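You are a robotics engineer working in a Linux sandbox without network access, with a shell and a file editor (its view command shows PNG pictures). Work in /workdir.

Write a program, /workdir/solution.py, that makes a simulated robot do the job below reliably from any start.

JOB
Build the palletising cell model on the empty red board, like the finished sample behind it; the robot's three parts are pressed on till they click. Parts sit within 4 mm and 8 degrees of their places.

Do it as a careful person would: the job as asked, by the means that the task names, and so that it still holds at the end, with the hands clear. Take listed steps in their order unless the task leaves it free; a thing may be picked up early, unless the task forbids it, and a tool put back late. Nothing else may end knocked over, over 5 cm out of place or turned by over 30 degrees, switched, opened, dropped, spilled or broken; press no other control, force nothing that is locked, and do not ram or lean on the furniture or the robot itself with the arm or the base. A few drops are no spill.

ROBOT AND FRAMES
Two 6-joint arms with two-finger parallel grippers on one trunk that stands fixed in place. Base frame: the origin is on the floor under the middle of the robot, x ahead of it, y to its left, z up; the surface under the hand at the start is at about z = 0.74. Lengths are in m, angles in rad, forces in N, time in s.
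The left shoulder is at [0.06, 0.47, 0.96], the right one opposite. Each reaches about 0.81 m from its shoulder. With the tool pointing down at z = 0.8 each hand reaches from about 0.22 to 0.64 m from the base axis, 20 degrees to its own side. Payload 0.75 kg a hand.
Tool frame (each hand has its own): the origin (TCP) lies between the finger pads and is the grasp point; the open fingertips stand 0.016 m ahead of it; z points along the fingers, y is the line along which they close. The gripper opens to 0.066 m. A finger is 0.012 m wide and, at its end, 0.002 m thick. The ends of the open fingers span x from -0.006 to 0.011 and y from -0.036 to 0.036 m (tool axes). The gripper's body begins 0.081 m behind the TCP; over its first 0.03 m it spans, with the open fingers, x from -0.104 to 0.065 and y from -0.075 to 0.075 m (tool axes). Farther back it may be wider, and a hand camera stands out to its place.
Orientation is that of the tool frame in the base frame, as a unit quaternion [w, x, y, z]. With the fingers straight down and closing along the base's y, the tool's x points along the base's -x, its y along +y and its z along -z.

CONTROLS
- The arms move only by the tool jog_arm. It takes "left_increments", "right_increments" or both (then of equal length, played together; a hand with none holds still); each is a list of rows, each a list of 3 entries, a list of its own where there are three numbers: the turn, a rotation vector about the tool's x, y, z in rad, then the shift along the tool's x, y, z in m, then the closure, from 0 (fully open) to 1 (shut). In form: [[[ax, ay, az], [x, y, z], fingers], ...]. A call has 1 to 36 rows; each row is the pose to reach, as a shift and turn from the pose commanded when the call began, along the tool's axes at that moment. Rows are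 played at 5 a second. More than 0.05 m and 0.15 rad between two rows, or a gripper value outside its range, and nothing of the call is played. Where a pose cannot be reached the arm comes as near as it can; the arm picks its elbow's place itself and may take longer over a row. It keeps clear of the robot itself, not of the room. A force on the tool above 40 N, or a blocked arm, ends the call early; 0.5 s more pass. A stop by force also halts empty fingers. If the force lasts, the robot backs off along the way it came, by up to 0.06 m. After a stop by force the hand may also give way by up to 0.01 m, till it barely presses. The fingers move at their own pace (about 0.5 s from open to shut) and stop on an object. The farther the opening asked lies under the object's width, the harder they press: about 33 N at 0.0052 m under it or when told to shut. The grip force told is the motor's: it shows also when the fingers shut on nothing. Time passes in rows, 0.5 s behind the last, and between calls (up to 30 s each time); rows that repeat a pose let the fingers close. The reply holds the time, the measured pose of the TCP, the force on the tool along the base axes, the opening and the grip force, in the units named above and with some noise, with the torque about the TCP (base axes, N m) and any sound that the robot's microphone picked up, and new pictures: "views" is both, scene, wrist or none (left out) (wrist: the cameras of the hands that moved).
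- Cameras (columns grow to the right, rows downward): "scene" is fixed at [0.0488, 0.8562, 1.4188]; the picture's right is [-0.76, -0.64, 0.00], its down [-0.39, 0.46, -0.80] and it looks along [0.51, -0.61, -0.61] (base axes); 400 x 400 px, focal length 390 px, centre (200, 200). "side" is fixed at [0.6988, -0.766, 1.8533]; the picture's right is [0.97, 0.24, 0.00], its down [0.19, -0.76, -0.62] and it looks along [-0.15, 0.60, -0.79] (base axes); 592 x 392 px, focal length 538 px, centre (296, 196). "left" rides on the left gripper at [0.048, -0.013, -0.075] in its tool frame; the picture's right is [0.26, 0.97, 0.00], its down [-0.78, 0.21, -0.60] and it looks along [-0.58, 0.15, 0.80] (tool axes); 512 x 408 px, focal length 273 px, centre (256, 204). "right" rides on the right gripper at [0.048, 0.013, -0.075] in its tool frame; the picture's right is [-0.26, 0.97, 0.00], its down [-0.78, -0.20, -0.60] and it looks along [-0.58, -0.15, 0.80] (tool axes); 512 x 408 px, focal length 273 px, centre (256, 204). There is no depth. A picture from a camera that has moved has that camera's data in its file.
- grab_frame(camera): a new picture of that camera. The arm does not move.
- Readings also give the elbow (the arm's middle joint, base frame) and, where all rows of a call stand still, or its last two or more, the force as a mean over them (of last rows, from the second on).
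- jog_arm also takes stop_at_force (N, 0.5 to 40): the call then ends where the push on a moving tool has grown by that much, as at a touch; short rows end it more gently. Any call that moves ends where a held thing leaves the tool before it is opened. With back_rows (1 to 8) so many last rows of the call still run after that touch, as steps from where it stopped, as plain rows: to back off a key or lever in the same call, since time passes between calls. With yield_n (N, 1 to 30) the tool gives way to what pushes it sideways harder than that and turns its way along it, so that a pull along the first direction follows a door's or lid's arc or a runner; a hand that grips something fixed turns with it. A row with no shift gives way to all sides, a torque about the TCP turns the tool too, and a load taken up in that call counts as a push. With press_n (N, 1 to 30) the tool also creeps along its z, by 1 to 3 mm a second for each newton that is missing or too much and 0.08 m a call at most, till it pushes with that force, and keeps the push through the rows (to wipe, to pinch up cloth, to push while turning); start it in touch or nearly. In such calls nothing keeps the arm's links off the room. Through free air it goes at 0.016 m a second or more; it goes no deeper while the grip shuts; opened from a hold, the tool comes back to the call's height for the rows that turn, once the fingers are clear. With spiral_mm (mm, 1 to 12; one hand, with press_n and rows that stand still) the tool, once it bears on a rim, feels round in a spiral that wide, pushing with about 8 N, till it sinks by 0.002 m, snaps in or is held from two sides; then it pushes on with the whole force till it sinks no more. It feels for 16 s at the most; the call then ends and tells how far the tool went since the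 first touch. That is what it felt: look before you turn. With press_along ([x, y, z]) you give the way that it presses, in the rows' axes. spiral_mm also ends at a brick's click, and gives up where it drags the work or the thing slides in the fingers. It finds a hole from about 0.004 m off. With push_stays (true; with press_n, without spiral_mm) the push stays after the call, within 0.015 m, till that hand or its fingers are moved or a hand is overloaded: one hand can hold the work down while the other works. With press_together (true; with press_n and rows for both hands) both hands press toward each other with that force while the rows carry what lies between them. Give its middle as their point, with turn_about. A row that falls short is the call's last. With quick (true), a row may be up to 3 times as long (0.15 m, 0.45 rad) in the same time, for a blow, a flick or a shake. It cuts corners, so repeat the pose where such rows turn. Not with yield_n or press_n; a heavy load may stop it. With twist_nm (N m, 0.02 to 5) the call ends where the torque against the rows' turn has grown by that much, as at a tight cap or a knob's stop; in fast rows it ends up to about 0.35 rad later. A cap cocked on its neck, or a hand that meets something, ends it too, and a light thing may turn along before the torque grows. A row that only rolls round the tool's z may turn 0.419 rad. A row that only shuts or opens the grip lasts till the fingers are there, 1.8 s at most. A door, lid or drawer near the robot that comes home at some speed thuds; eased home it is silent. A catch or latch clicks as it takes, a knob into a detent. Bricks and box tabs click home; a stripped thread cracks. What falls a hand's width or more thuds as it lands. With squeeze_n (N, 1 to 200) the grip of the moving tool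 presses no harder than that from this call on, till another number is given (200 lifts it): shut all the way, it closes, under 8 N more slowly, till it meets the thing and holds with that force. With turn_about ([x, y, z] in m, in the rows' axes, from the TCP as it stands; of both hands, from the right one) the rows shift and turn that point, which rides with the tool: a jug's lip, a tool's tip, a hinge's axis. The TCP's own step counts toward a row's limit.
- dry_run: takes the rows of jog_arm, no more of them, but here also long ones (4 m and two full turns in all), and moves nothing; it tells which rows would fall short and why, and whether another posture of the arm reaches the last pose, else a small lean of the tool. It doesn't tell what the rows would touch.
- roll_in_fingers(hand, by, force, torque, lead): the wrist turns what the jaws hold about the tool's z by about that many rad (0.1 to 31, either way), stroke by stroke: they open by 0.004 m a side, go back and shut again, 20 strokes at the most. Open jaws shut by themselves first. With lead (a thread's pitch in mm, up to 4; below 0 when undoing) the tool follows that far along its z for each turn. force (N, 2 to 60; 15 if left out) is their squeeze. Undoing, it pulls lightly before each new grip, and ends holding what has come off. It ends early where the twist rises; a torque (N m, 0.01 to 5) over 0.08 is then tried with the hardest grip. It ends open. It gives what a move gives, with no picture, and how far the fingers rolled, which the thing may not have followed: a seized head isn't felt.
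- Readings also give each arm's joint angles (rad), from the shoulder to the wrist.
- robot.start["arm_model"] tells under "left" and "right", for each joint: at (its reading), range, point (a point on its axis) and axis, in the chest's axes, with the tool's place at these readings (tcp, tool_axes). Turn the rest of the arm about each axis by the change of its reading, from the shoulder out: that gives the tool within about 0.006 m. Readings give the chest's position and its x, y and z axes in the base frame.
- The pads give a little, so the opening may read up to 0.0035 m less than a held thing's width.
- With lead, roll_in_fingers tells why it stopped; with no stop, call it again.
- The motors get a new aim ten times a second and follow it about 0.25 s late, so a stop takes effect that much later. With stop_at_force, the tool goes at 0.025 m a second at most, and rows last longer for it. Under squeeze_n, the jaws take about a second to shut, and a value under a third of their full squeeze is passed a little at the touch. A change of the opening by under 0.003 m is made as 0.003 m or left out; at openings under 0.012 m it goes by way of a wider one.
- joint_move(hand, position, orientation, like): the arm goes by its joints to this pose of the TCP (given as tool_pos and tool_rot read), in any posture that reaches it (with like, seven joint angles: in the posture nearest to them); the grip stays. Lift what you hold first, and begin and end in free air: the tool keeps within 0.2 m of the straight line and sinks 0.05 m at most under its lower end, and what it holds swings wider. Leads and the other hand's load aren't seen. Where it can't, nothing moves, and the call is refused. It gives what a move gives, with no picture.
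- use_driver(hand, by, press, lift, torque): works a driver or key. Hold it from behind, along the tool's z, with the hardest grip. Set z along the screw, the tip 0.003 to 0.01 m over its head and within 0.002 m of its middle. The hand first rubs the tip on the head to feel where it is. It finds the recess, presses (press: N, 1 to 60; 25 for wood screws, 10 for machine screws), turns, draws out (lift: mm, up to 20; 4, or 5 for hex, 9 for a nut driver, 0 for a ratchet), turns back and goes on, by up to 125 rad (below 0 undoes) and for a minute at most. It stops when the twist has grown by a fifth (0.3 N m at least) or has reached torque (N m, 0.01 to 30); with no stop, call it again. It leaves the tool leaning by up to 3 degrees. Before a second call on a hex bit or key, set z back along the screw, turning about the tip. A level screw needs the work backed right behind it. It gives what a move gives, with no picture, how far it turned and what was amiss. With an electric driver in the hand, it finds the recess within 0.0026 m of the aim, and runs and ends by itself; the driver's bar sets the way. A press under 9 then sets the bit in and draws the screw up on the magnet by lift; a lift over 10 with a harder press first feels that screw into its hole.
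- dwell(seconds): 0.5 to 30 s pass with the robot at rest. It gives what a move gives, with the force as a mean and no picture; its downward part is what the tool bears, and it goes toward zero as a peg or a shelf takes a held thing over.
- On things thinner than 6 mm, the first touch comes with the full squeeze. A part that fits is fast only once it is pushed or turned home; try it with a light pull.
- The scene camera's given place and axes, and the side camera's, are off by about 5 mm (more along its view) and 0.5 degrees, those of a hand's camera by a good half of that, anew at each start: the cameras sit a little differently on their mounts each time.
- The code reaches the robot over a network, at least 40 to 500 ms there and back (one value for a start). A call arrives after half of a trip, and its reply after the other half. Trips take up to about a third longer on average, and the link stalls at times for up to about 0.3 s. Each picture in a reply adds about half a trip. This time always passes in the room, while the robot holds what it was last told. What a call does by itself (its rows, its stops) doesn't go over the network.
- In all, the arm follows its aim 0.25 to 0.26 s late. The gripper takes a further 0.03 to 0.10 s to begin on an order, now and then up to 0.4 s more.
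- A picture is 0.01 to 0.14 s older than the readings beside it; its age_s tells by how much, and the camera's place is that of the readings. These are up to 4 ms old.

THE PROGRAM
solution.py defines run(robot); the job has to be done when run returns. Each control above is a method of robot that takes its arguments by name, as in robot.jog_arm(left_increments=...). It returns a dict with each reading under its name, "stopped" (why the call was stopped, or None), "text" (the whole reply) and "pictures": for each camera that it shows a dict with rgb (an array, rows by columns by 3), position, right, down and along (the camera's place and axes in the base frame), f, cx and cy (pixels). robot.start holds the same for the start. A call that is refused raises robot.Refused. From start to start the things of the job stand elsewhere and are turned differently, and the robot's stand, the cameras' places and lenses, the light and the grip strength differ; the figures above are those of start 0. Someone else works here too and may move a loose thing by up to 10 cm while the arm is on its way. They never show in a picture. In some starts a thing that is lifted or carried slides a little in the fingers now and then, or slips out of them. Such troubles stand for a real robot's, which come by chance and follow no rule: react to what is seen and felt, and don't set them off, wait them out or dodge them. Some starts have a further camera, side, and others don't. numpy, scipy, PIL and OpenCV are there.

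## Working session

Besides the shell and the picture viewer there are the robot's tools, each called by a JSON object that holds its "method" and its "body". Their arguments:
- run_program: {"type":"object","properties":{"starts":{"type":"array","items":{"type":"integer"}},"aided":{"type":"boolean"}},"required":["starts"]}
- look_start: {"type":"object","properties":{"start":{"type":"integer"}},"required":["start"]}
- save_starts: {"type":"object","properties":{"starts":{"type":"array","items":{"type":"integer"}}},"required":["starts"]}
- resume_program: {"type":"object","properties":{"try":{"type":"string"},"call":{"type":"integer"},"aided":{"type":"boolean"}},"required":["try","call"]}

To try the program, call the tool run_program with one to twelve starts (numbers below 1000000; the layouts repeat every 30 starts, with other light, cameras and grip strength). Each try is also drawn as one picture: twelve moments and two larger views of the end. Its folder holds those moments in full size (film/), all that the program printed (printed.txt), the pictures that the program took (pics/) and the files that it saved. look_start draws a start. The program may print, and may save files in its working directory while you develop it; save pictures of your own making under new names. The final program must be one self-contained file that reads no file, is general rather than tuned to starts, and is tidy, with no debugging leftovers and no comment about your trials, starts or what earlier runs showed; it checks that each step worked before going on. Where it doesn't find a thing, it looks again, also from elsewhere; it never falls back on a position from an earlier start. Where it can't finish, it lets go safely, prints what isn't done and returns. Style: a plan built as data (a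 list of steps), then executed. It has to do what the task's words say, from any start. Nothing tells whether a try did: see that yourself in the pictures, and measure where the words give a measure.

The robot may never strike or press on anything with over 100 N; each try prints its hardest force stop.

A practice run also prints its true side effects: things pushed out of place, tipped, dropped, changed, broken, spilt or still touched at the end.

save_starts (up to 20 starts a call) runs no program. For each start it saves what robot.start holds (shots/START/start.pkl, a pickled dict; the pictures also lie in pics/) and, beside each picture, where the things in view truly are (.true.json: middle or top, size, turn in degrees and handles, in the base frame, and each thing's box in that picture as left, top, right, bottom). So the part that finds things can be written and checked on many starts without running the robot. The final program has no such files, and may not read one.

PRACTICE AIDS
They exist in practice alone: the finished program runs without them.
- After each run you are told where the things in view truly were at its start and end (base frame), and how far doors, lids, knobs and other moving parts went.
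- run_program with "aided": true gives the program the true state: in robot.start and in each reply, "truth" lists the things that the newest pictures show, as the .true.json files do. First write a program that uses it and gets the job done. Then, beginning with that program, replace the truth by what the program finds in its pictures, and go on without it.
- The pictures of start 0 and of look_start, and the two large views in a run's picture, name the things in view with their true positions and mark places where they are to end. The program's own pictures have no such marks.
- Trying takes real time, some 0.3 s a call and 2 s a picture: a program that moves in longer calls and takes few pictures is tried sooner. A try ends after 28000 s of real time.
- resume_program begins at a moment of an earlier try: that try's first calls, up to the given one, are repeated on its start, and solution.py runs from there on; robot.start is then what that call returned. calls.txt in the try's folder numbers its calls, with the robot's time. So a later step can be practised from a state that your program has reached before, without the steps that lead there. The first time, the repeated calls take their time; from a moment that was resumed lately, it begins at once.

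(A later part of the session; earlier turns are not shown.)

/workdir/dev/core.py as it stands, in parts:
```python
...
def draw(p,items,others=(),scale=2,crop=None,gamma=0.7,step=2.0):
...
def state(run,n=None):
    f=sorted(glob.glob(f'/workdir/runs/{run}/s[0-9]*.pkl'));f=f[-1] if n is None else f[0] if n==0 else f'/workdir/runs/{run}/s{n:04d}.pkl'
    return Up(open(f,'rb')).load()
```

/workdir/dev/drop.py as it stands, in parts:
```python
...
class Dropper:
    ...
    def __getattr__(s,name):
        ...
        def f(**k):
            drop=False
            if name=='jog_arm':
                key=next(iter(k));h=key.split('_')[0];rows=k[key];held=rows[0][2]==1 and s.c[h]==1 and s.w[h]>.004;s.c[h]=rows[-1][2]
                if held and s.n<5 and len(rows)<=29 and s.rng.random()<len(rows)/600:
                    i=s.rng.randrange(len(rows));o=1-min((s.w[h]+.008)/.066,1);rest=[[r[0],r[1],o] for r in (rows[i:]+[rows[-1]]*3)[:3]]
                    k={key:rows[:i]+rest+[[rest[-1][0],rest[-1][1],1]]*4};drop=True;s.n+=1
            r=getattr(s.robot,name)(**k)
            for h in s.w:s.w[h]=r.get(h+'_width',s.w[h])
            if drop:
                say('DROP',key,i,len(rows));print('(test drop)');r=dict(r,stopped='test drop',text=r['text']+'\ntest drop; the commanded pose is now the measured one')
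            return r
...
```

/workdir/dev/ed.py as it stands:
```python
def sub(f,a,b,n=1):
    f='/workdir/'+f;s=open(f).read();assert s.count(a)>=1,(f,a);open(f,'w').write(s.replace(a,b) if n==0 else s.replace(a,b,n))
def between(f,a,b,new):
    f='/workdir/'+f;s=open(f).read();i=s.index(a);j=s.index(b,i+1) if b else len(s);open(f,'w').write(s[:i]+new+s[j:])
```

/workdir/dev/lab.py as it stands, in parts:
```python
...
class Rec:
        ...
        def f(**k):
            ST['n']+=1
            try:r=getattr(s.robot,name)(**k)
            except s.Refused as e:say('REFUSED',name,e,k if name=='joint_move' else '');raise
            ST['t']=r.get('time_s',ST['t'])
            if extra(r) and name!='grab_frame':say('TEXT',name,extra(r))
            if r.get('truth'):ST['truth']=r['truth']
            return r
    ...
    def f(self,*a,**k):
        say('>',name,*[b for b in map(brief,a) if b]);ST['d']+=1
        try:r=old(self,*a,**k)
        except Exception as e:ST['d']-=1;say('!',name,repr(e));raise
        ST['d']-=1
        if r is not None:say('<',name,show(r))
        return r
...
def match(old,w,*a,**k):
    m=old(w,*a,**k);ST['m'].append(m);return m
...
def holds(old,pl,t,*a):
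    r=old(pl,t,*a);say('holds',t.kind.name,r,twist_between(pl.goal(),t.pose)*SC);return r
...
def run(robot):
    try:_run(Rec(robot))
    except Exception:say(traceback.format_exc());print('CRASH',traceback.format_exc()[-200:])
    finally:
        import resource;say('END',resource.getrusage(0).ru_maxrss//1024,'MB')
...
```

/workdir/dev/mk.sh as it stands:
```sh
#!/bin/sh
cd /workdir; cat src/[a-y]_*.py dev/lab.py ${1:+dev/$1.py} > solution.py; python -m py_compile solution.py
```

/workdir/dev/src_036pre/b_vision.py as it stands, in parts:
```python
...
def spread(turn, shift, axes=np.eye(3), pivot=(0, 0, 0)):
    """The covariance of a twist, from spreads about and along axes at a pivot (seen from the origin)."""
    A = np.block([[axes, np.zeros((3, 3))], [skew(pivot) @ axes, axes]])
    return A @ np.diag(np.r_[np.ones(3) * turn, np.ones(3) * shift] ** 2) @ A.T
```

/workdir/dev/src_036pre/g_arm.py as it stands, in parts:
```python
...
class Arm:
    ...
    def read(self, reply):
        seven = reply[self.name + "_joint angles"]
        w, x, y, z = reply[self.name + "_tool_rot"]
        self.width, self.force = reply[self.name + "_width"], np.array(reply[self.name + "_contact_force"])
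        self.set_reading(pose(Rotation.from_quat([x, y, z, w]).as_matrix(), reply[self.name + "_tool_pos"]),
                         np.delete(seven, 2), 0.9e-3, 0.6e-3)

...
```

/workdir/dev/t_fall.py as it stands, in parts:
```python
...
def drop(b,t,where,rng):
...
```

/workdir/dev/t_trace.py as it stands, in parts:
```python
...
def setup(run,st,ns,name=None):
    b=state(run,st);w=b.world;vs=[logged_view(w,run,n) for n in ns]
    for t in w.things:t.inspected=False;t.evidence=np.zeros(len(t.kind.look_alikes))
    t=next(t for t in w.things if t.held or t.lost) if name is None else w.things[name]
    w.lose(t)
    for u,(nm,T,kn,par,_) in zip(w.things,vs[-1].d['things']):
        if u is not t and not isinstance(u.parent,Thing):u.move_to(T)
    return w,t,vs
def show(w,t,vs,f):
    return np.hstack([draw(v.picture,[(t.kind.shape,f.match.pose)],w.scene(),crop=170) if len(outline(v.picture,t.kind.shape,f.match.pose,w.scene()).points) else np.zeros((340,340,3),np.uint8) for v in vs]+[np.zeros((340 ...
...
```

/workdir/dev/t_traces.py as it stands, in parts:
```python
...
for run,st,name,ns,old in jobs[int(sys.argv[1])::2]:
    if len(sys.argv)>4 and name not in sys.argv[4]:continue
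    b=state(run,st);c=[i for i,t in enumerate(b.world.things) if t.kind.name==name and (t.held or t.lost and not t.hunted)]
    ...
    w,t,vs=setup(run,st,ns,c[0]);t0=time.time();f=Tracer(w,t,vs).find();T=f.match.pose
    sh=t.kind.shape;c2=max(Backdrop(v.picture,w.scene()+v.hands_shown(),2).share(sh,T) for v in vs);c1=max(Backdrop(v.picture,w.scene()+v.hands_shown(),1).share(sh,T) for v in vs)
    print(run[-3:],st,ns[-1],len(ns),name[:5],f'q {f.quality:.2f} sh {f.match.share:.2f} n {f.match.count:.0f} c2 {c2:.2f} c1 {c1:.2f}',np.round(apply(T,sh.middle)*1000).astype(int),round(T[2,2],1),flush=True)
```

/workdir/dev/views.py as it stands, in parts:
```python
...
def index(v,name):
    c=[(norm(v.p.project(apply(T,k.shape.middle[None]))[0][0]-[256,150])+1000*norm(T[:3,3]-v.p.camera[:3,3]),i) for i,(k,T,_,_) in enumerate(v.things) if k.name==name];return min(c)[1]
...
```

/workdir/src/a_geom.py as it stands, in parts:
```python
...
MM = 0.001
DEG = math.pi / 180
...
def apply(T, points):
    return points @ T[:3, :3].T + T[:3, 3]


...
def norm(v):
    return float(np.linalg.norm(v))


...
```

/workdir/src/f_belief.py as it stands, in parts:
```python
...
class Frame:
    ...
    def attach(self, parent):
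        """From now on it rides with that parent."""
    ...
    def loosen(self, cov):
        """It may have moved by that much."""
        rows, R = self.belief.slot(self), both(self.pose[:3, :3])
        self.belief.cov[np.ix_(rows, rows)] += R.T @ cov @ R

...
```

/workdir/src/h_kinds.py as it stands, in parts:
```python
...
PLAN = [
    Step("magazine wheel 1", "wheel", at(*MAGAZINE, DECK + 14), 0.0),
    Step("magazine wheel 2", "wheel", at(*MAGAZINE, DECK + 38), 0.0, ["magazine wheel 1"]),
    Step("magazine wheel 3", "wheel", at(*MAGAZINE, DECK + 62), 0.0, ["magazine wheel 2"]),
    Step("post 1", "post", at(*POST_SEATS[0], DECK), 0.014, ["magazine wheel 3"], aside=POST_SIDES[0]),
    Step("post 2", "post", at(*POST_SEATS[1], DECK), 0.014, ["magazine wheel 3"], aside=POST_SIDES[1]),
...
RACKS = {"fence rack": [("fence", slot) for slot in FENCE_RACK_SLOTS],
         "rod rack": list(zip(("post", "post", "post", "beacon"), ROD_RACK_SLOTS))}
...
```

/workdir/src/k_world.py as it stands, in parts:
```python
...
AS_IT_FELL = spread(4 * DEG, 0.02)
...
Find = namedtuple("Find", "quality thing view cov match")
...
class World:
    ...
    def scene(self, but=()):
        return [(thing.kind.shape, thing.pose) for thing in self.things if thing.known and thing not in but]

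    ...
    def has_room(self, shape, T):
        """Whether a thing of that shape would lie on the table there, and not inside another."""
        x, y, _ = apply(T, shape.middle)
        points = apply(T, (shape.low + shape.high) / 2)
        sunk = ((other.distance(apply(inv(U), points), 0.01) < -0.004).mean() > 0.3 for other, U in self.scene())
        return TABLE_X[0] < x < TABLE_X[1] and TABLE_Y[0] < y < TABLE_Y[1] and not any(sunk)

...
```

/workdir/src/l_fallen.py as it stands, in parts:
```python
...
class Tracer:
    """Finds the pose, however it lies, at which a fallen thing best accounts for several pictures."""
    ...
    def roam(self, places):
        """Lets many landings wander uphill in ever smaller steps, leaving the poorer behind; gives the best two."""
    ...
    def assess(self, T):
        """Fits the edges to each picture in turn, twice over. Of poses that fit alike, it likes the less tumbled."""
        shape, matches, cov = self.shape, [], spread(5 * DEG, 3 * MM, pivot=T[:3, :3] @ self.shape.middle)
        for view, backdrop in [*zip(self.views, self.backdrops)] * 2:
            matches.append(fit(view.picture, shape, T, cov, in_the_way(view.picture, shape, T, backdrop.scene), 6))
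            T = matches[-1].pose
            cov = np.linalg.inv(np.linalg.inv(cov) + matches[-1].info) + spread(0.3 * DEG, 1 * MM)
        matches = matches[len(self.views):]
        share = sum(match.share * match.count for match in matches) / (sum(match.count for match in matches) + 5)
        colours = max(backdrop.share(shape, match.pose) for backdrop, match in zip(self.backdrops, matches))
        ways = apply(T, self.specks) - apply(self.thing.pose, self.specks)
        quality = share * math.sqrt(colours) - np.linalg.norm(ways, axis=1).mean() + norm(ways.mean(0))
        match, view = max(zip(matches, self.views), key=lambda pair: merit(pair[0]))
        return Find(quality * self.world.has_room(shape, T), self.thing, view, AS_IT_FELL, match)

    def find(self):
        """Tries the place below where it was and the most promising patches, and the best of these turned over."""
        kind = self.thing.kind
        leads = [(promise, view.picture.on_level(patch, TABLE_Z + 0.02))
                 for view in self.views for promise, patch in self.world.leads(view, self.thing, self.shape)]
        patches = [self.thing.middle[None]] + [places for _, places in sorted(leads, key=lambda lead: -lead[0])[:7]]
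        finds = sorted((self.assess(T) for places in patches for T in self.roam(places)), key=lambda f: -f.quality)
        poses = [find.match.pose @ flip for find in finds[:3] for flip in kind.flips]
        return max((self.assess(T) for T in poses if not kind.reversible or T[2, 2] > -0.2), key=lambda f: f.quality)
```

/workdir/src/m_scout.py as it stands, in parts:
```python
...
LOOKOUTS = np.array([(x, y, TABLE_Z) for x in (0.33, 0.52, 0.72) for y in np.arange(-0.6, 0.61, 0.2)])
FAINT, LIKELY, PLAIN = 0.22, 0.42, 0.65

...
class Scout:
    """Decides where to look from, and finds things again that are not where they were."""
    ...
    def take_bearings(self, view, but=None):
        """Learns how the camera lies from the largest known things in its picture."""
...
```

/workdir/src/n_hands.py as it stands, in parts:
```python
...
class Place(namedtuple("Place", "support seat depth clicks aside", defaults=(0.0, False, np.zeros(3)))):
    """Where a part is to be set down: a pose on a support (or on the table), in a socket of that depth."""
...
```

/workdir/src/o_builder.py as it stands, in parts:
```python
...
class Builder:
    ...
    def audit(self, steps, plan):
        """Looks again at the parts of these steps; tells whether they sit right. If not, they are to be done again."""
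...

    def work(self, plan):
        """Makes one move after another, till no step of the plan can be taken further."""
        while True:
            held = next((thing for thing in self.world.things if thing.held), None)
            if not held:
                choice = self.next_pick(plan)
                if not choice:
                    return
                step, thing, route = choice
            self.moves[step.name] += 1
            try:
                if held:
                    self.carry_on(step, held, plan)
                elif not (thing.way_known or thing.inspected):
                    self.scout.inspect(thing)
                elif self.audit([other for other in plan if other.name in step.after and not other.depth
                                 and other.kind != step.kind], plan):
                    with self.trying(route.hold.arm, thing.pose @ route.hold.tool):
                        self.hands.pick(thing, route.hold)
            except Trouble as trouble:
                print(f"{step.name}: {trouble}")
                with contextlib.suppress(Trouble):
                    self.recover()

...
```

View /workdir/view/a.png

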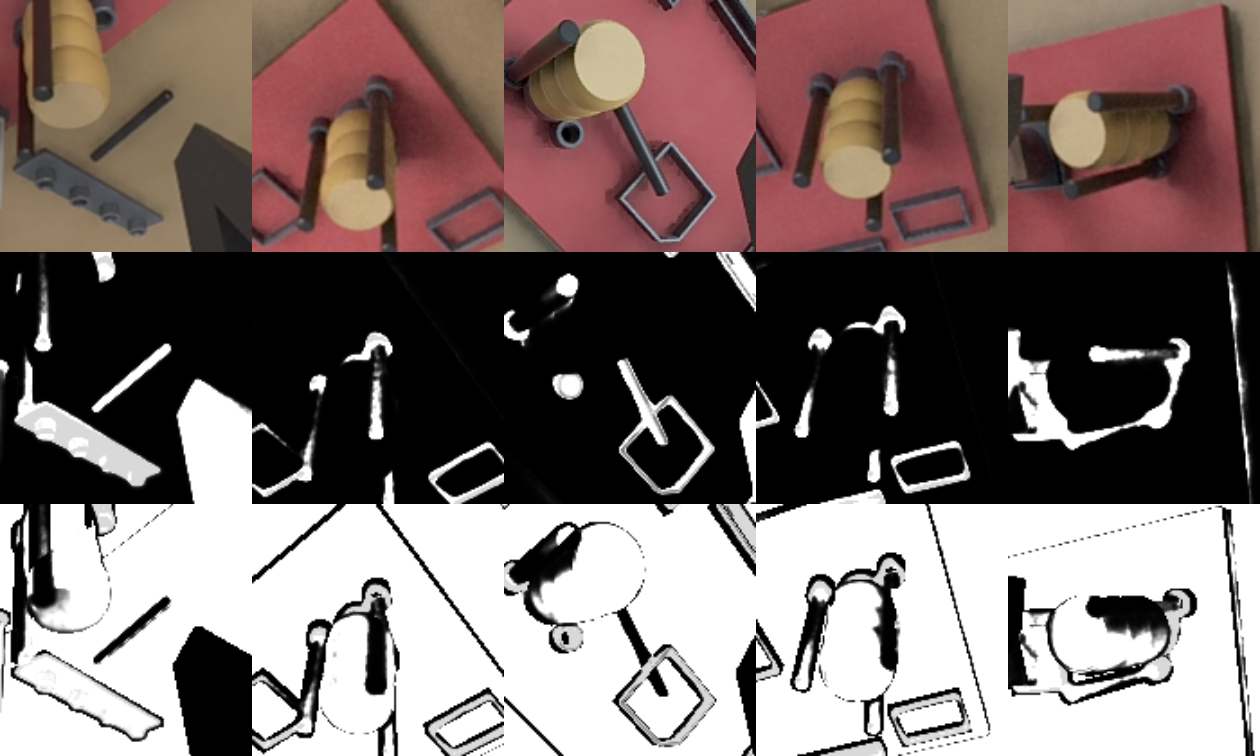

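```bash
cd /workdir && export OMP_NUM_THREADS=1 OPENBLAS_NUM_THREADS=1 && python - <<'E'
exec(open('/workdir/dev/ed.py').read())
sub('src/l_fallen.py','''        quality = share * math.sqrt(colours) - np.linalg.norm(ways, axis=1).mean() + norm(ways.mean(0))
''','''        quality = share ** 2 * (colours + 0.3) ** 0.25 - np.linalg.norm(ways, axis=1).mean() + norm(ways.mean(0))
''')
sub('src/l_fallen.py','''        return Find(quality * self.world.has_room(shape, T), self.thing, view, AS_IT_FELL, match)
''','''        return Find(quality if self.world.has_room(shape, T) else -1, self.thing, view, AS_IT_FELL, match)

    def sockets(self):
        """The poses near by that are made for it, on the board or in a rack, as it may have dropped into one."""
        world, name = self.world, self.thing.kind.name
        seats = [(world.board, step.seat) for step in PLAN if step.kind == name]
        seats += [(rack, slot) for rack in world.things for kind, slot in RACKS.get(rack.kind.name, ()) if kind == name]
        poses = [support.pose @ seat for support, seat in seats]
        return [T for T in poses if norm((apply(T, self.shape.middle) - self.thing.middle)[:2]) < 0.04]
''')
sub('src/l_fallen.py','''        finds = sorted((self.assess(T) for places in patches for T in self.roam(places)), key=lambda f: -f.quality)
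''','''        poses = self.sockets() + [T for places in patches for T in self.roam(places)]
        finds = sorted(map(self.assess, poses), key=lambda find: -find.quality)
''')
sub('src/l_fallen.py','''        return max((self.assess(T) for T in poses if not kind.reversible or T[2, 2] > -0.2), key=lambda f: f.quality)''',
'''        return max((self.assess(T) for T in poses if not kind.reversible or T[2, 2] > -0.2), key=lambda f: f.quality)''')
sub('src/m_scout.py','FAINT, LIKELY, PLAIN = 0.22, 0.42, 0.65','FAINT, LIKELY, PLAIN = 0.25, 0.44, 0.6')
s=open('dev/t_traces.py').read()
s=s[:s.index("    sh=t.kind.shape;c2")]+'''    print(run[-3:],st,ns[-1],len(ns),name[:5],f'q {f.quality:.2f} sh {f.match.share:.2f} n {f.match.count:.0f}',np.round(apply(T,t.kind.shape.middle)*1000).astype(int),round(T[2,2],1),flush=True)
'''
s=s.replace("    if len(sys.argv)>4","    if run.endswith('163') and st>500 or run[-3:] in ('150','152','154') and name=='post' and st>960:continue\n    if len(sys.argv)>4")
open('dev/t_traces.py','w').write(s)
E
(timeout 570 python dev/t_traces.py 0 036 3  > /tmp/a0.txt 2>&1 &  timeout 570 python dev/t_traces.py 1 036 3  > /tmp/a1.txt 2>&1; wait); sort -n /tmp/a0.txt /tmp/a1.txt -k1,1 -k2,2 -k3,3 | cut -c1-110
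```

```text
150 233 61 1 post q 0.36 sh 0.94 n 15 [454 343 805] 1.0
150 233 62 2 post q 0.36 sh 0.85 n 23 [456 340 803] 1.0
150 233 63 3 post q 0.38 sh 0.87 n 23 [454 342 804] 1.0
150 879 196 1 post q 0.33 sh 0.74 n 40 [452 345 798] 1.0
150 879 197 2 post q 0.27 sh 0.68 n 44 [452 346 800] 1.0
150 879 198 1 post q 0.35 sh 0.83 n 24 [452 344 805] 1.0
150 932 211 1 post q 0.12 sh 0.46 n 30 [946 347 843] 0.1
150 932 212 2 post q 0.07 sh 0.59 n 13 [934 228 863] 0.7
150 932 213 3 post q 0.12 sh 0.54 n 16 [619 -54 755] 0.2
151 191 48 1 post q 0.14 sh 0.53 n 23 [814 204 787] 0.9
151 191 49 1 post q 0.39 sh 0.86 n 28 [449 133 806] 1.0
151 191 50 1 post q 0.33 sh 0.76 n 34 [450 129 802] 1.0
151 429 103 1 palle q 0.76 sh 0.93 n 96 [458 -95 770] 1.0
151 429 104 2 palle q 0.69 sh 0.83 n 152 [458 -95 769] -1.0
151 687 147 1 beaco q 0.77 sh 0.94 n 86 [ 541 -127  760] 0.0
151 687 148 2 beaco q 0.86 sh 0.97 n 92 [ 540 -126  762] 0.0
151 861 178 1 fence q 0.90 sh 0.97 n 137 [ 607 -220  788] 1.0
151 861 179 2 fence q 0.87 sh 0.96 n 137 [ 608 -220  788] 1.0
151 1148 229 1 wheel q 0.55 sh 0.95 n 26 [416 133 831] 1.0
151 1148 230 2 wheel q 0.68 sh 0.93 n 39 [416 133 830] 1.0
151 1148 231 3 wheel q 0.63 sh 0.93 n 40 [416 132 830] 1.0
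151 1160 233 1 post q 0.63 sh 1.00 n 43 [484 275 744] 0.0
151 1160 234 1 post q 0.63 sh 1.00 n 42 [485 275 743] 0.0
151 1160 235 1 post q 0.62 sh 0.99 n 34 [483 272 747] 0.1
152 71 19 1 wheel q 0.44 sh 0.73 n 38 [468 282 747] 1.0
152 71 20 2 wheel q 0.62 sh 0.89 n 46 [466 282 752] 1.0
152 264 66 1 post q 0.50 sh 0.97 n 26 [458 174 806] 1.0
152 264 67 1 post q 0.39 sh 0.89 n 19 [462 194 796] 1.0
152 264 68 2 post q 0.42 sh 0.95 n 17 [459 176 804] 1.0
152 959 197 1 post q 0.37 sh 0.87 n 22 [456 174 805] 1.0
152 959 198 1 post q 0.60 sh 0.94 n 39 [455 171 800] 1.0
152 959 199 2 post q 0.61 sh 0.93 n 50 [455 172 801] 1.0
154 167 39 1 post q 0.33 sh 0.76 n 39 [310  53 803] 1.0
154 167 40 1 post q 0.44 sh 0.95 n 19 [308  60 803] 1.0
154 167 41 2 post q 0.47 sh 0.91 n 42 [307  56 805] 1.0
155 140 31 1 wheel q 0.43 sh 0.87 n 27 [458 113 792] 0.9
155 140 32 1 wheel q 0.44 sh 0.88 n 31 [464  98 795] 0.9
155 140 33 2 wheel q 0.15 sh 0.68 n 33 [467  94 802] 0.7
155 611 120 1 base q 0.76 sh 0.92 n 120 [ 712 -414  764] 1.0
155 611 121 2 base q 0.80 sh 0.92 n 120 [ 712 -414  764] 1.0
157 139 35 1 post q 0.51 sh 0.95 n 35 [475  67 775] -0.2
157 139 36 2 post q 0.52 sh 0.95 n 35 [475  67 775] -0.2
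157 139 37 1 post q 0.62 sh 0.95 n 38 [483  72 766] 0.1
158 119 27 1 wheel q 0.56 sh 0.87 n 30 [450 144 772] 1.0
158 119 28 2 wheel q 0.75 sh 0.92 n 69 [450 143 768] 1.0
158 240 54 1 post q 0.73 sh 0.97 n 60 [460 298 748] -0.0
158 240 55 1 post q 0.66 sh 0.99 n 43 [461 300 745] -0.1
158 240 56 2 post q 0.68 sh 0.84 n 76 [461 300 746] 0.0
160 75 19 1 wheel q 0.47 sh 0.78 n 37 [333 190 753] 1.0
160 75 20 2 wheel q 0.57 sh 0.83 n 41 [333 191 752] 1.0
160 99 24 1 wheel q 0.62 sh 0.88 n 41 [403 160 769] 1.0
160 99 25 2 wheel q 0.73 sh 0.91 n 40 [402 161 768] 1.0
160 405 86 1 wheel q 0.47 sh 0.78 n 35 [430 353 747] 1.0
160 405 87 2 wheel q 0.57 sh 0.84 n 44 [428 355 751] 1.0
160 405 88 3 wheel q 0.64 sh 0.82 n 43 [428 355 751] 1.0
162 469 99 1 beaco q 0.63 sh 0.89 n 60 [433 -75 761] -0.0
162 469 100 2 beaco q 0.50 sh 0.82 n 88 [434 -73 763] 0.0
162 469 101 3 beaco q 0.58 sh 0.94 n 67 [433 -74 763] 0.0
163 247 53 1 post q 0.46 sh 0.86 n 40 [517  -8 773] -0.1
163 247 54 2 post q 0.44 sh 0.85 n 39 [516  -7 774] -0.2
163 247 55 1 post q 0.46 sh 0.91 n 25 [512 -13 758] -0.1
163 371 89 1 post q 0.68 sh 0.98 n 55 [504  -8 765] -0.1
163 371 90 2 post q 0.70 sh 0.92 n 79 [506  -6 768] 0.1
163 409 96 1 post q 0.51 sh 0.92 n 47 [565  -8 802] 1.0
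163 409 97 2 post q 0.62 sh 0.98 n 27 [564 -13 807] 1.0
163 409 98 1 post q 0.47 sh 0.84 n 64 [ 487 -132  764] -0.1
```

```bash
cd /workdir && export OMP_NUM_THREADS=1 OPENBLAS_NUM_THREADS=1 && cat > /tmp/t.py <<'E'
exec(open('/workdir/dev/t_trace.py').read().split("if __name__")[0])
rows=[]
for run,st,ns in (('036_start151',191,[48,49,50]),('036_start154',167,[39,40,41]),('036_start163',409,[96,97,98]),('036_start150',233,[61,63,64])):
    b=state(run,st);c=[i for i,t in enumerate(b.world.things) if t.kind.name=='post' and (t.held or t.lost and not t.hunted)]
    w,t,vs=setup(run,st,ns,c[0]);tr=Tracer(w,t,vs);S=tr.sockets();print(run,[apply(T,t.kind.shape.middle)*1000 for T in S])
    T=min(S,key=lambda T:norm((apply(T,t.kind.shape.middle)-t.middle)[:2]));row=[]
    for v in vs:
        f=Tracer(w,t,[v]).assess(T);print(v.n,f'{f.quality:.2f} {f.match.share:.2f} {f.match.count:.0f}',apply(f.match.pose,t.kind.shape.middle)*1000)
        im=draw(v.picture,[(t.kind.shape,f.match.pose)],w.scene(),crop=130,step=5)
        row.append(cv2.resize(im,(260,260)))
    f=tr.assess(T);print('all',f'{f.quality:.2f} {f.match.share:.2f} {f.match.count:.0f}')
    rows.append(np.vstack(row))
cv2.imwrite('/workdir/view/a.png',np.hstack(rows))
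E
python /tmp/t.py
```

```text
036_start151 [array([449.08, 132.04, 806.04])]
48 0.11 0.44 33 [448.79 128.51 807.78]
49 0.44 0.92 26 [448.42 132.84 805.65]
50 0.34 0.77 35 [449.36 130.51 803.34]
all 0.27 0.85 28
036_start154 [array([306.93,  55.92, 806.49])]
39 0.22 0.67 23 [308.88  54.21 803.99]
40 0.52 0.96 35 [307.88  61.01 802.18]
41 0.30 0.75 30 [307.56  54.53 804.7 ]
all 0.45 0.78 51
036_start163 [array([565.08, -14.92, 805.79])]
96 0.49 0.90 52 [564.31 -10.85 804.07]
97 0.57 0.99 27 [565.87 -12.96 806.89]
98 0.26 0.82 13 [565.2  -14.12 801.75]
all 0.59 0.87 51
036_start150 [array([450.1 , 342.39, 806.06])]
61 0.39 0.88 23 [451.8  343.51 805.87]
63 -0.00 0.00 0 [450.1  342.39 806.06]
64 0.53 0.91 35 [450.65 342.49 799.19]
all 0.48 0.89 35
```

View /workdir/view/a.png

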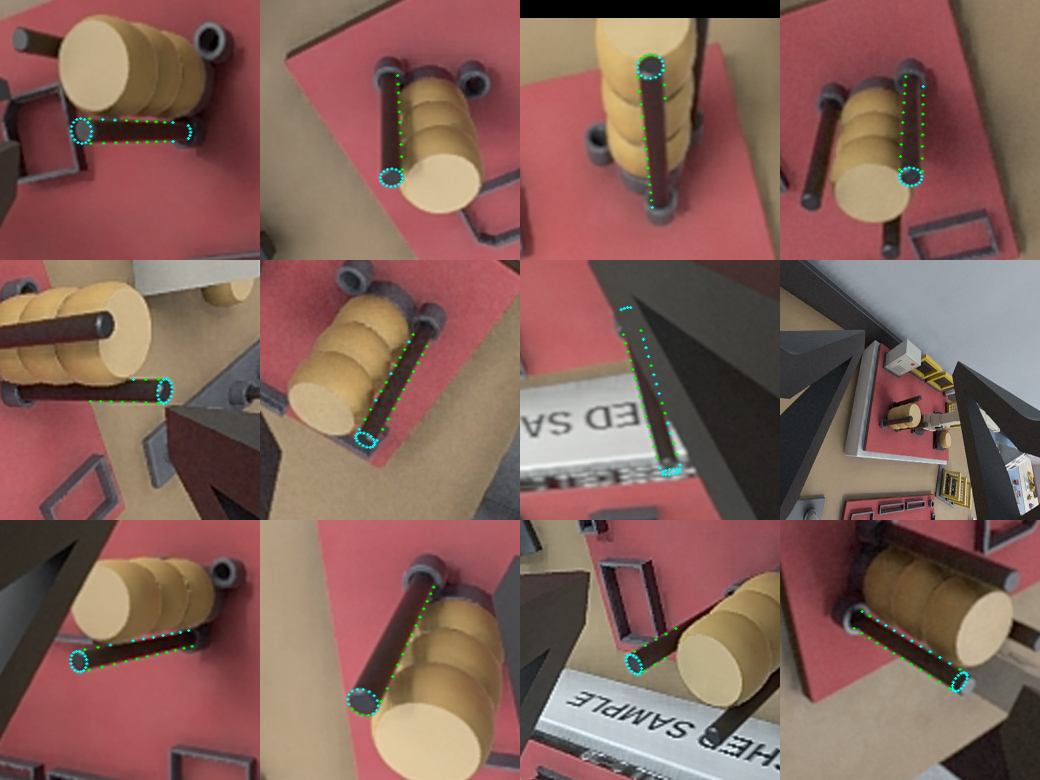

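```bash
cd /workdir && export OMP_NUM_THREADS=1 OPENBLAS_NUM_THREADS=1 && python - <<'E'
exec(open('/workdir/dev/ed.py').read())
sub('dev/t_trace.py','''    return w,t,vs
''','''    for v in vs:
        v.loosen(spread(.5*DEG,2*MM));Scout(w).take_bearings(v)
    return w,t,vs
''')
E
(timeout 570 python dev/t_traces.py 0 036 3 post > /tmp/a0.txt 2>&1 &  timeout 570 python dev/t_traces.py 1 036 3 post > /tmp/a1.txt 2>&1; wait); sort -n /tmp/a0.txt /tmp/a1.txt -k1,1 -k2,2 -k3,3 | cut -c1-110;  python dev/t_trace.py 035_start174 614 126 126,127; python dev/t_trace.py 033_start172 808 168 168,172
```

```text
150 233 61 1 post q 0.39 sh 0.90 n 20 [455 341 802] 1.0
150 233 62 2 post q 0.39 sh 0.87 n 25 [459 340 800] 1.0
150 233 63 3 post q 0.39 sh 0.89 n 22 [453 340 803] 1.0
150 879 196 1 post q 0.37 sh 0.80 n 34 [452 345 799] 1.0
150 879 197 2 post q 0.34 sh 0.77 n 31 [452 344 802] 1.0
150 879 198 1 post q 0.44 sh 0.93 n 25 [456 352 801] 1.0
150 932 211 1 post q 0.03 sh 0.26 n 28 [934 346 844] 0.1
150 932 212 2 post q 0.14 sh 0.46 n 58 [941 423 839] 0.1
150 932 213 3 post q 0.48 sh 0.93 n 24 [606 -80 765] -0.1
151 191 48 1 post q 0.17 sh 0.55 n 32 [449 130 809] 1.0
151 191 49 1 post q 0.34 sh 0.79 n 31 [449 133 806] 1.0
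151 191 50 1 post q 0.31 sh 0.78 n 24 [450 130 802] 1.0
151 1160 233 1 post q 0.62 sh 1.00 n 42 [486 276 742] 0.0
151 1160 234 1 post q 0.61 sh 1.00 n 43 [481 270 748] 0.0
151 1160 235 1 post q 0.70 sh 0.99 n 61 [484 273 747] 0.0
152 264 66 1 post q 0.50 sh 0.96 n 24 [461 169 800] 1.0
152 264 67 1 post q 0.41 sh 0.94 n 18 [459 174 805] 1.0
152 264 68 2 post q 0.41 sh 0.94 n 18 [459 174 805] 1.0
152 959 197 1 post q 0.46 sh 0.96 n 23 [460 181 806] 1.0
152 959 198 1 post q 0.56 sh 0.94 n 29 [454 171 800] 1.0
152 959 199 2 post q 0.54 sh 0.93 n 27 [455 172 800] 1.0
154 167 39 1 post q 0.34 sh 0.77 n 36 [310  53 802] 1.0
154 167 40 1 post q 0.35 sh 0.92 n 14 [308  62 802] 1.0
154 167 41 2 post q 0.48 sh 0.84 n 36 [307  55 805] 1.0
157 139 35 1 post q 0.50 sh 0.94 n 35 [474  66 778] 0.2
157 139 36 2 post q 0.52 sh 0.96 n 34 [475  66 776] 0.2
157 139 37 1 post q 0.54 sh 0.83 n 61 [480  70 760] 0.1
158 240 54 1 post q 0.68 sh 0.98 n 40 [460 300 745] -0.0
158 240 55 1 post q 0.59 sh 0.99 n 26 [460 299 744] 0.0
158 240 56 2 post q 0.67 sh 0.83 n 76 [461 299 745] 0.0
163 247 53 1 post q 0.47 sh 0.88 n 33 [511 -11 765] -0.2
163 247 54 2 post q 0.48 sh 0.89 n 38 [518  -9 772] -0.0
163 247 55 1 post q 0.46 sh 0.92 n 26 [511 -13 758] 0.1
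163 371 89 1 post q 0.68 sh 0.98 n 55 [504  -8 766] 0.2
163 371 90 2 post q 0.69 sh 0.92 n 79 [505  -6 768] 0.1
163 409 96 1 post q 0.52 sh 0.93 n 48 [564 -10 803] 1.0
163 409 97 2 post q 0.62 sh 0.88 n 53 [563 -13 806] 1.0
163 409 98 1 post q 0.36 sh 0.76 n 56 [ 458 -126  769] -0.0
126 fence from [ 561.87 -279.35  835.09] 2s q 0.80 share 0.91 n 151 [ 552.51 -285.92  795.22] [0.16 0.08 0.98]
126,127 fence from [ 561.66 -278.94  835.1 ] 7s q 0.85 share 0.93 n 160 [ 551.84 -285.52  795.17] [0.15 0.08 0.99]
168 forearm from [ 473.29 -289.5   897.16] 3s q 0.30 share 0.60 n 155 [ 232.82 -140.89  754.9 ] [-0.7  -0.71 -0.02]
168,172 forearm from [ 473.12 -289.49  897.17] 8s q 0.18 share 0.60 n 152 [ 233.9  -141.87  755.88] [-0.7  -0.71 -0.05]
```

View /workdir/view/a.png

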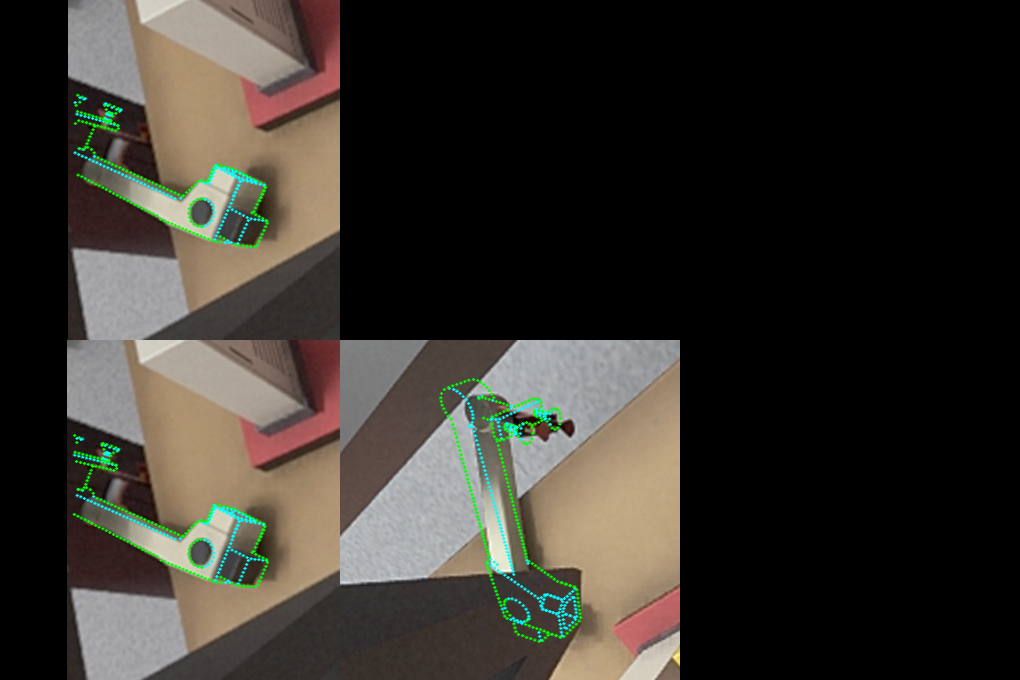

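```bash
cd /workdir && export OMP_NUM_THREADS=1 OPENBLAS_NUM_THREADS=1 && python - <<'E'
exec(open('/workdir/dev/ed.py').read())
sub('src/l_fallen.py','''        ways = apply(T, self.specks) - apply(self.thing.pose, self.specks)
        quality = share ** 2 * (colours + 0.3) ** 0.25 - np.linalg.norm(ways, axis=1).mean() + norm(ways.mean(0))
''','''        ways = apply(T, self.specks) - apply(self.thing.pose, self.specks)
        tumble = np.linalg.norm(ways, axis=1).mean() - norm(ways.mean(0))
        quality = share ** (2 if self.thing.kind.reversible else 1.3) * (colours + 0.3) ** 0.25 - tumble
''')
sub('src/l_fallen.py','''        """Fits the edges to each picture in turn, twice over. Of poses that fit alike, it likes the less tumbled."""''',
'''        """Fits the edges to each picture in turn, twice over. Plain shapes fit by chance, so more is asked of them."""''')
sub('src/o_builder.py','''                elif self.audit([other''','''                elif self.has_landed_in_place(step, thing):
                    thing.attach(self.world.board)
                    self.placed[step.name] = thing
                elif self.audit([other''')
sub('src/o_builder.py','''    def work(self, plan):''','''    def has_landed_in_place(self, step, thing):
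        """Whether the part has been seen sitting right, as when it has dropped into its socket."""
        return not (step.clicks or thing.disturbed) and Place(self.world.board, step.seat).holds(thing, 0.0025, 4 * DEG)

    def work(self, plan):''')
sub('dev/drop.py',"if held and s.n<5 and len(rows)<=29 and s.rng.random()<len(rows)/600:","if held and s.n<3 and len(rows)<=29 and s.rng.random()<len(rows)/(400 if norm(np.array(rows[-1][1]))>.015 else 2500):")
E
python dev/t_trace.py 033_start172 808 168 168,172; python dev/lint.py; sed -n '/def accept/,/def search/p' src/k_world.py; sed -n '/class Frame/,/class Calib/p' src/f_belief.py
```

```text
168 forearm from [ 473.29 -289.5   897.16] 4s q 0.44 share 0.60 n 155 [ 232.82 -140.89  754.9 ] [-0.7  -0.71 -0.02]
168,172 forearm from [ 473.12 -289.49  897.17] 8s q 0.31 share 0.60 n 152 [ 233.9  -141.87  755.88] [-0.7  -0.71 -0.05]
unused ['_', 'run']
    def accept(self, find, views):
        thing = find.thing
        thing.put(find.match.prior, find.cov)
        thing.lost = thing.inspected = False
        thing.evidence = np.minimum(thing.kind.look_alikes[:, 2, 2], 0) * (10 if thing.fallen else 1000)
        self.learn(thing, find.view, find.match)
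        for view in views:
            if view is not find.view:
                self.sight(thing, view)
        thing.turn_right_way()

    def search(self, thing, views, least=0.33):
class Frame:
    """A pose in the belief. It rides with its parent (a hand or another frame), if it has one."""

    def __init__(self, belief, T, cov, parent=None):
        self.belief, self.parent = belief, parent
        self.move_to(T)
        belief.add(self, both(T[:3, :3]).T @ cov @ both(T[:3, :3]))

    @property
    def pose(self):
        return self.parent.pose @ self.local if self.parent else self.local

    def correct(self, change):
        self.local = self.local @ pose(rot(change[:3]), change[3:])

    def slopes(self):
        T = self.pose
        return self.belief.columns(self, both(T[:3, :3])) + slopes_at(self.parent, T[:3, 3])

    def attach(self, parent):
        """From now on it rides with that parent."""
        T, rows, cov = self.pose, self.belief.slot(self), self.belief.cov
        A = both(T[:3, :3]).T @ (self.slopes() - slopes_at(parent, T[:3, 3]))
        cov[rows] = A @ cov
        cov[:, rows] = cov @ A.T
        self.parent = parent
        self.move_to(T)

    def loosen(self, cov):
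        """It may have moved by that much."""
        rows, R = self.belief.slot(self), both(self.pose[:3, :3])
        self.belief.cov[np.ix_(rows, rows)] += R.T @ cov @ R

    def turn(self, T):
        """It is the same pose, but counted in the axes T."""
        rows, cov, A = self.belief.slot(self), self.belief.cov, both(T[:3, :3]).T @ lever(T[:3, 3])
        cov[rows] = A @ cov[rows]
        cov[:, rows] = cov[:, rows] @ A.T
        self.local = self.local @ T

    def move_to(self, T):
        self.local = inv(self.parent.pose) @ T if self.parent else T

    def put(self, T, cov, parent=None):
        """Forgets where it was."""
        self.belief.remove(self)
        Frame.__init__(self, self.belief, T, cov, parent)


def slopes_at(frame, point):
    """How a point that rides with the frame twists for each error in the belief."""
    return lever(point - frame.pose[:3, 3]) @ frame.slopes() if frame else 0.0


class Calibration:
```

```bash
cd /workdir && sh dev/mk.sh drop && python -c "import ast;ast.parse(open('solution.py').read())" && rm -rf dev/src_037 && cp -r src dev/src_037 && df -h /workdir | tail -1
```

```text
/dev/vda        252G   14G   68G  18% /
```

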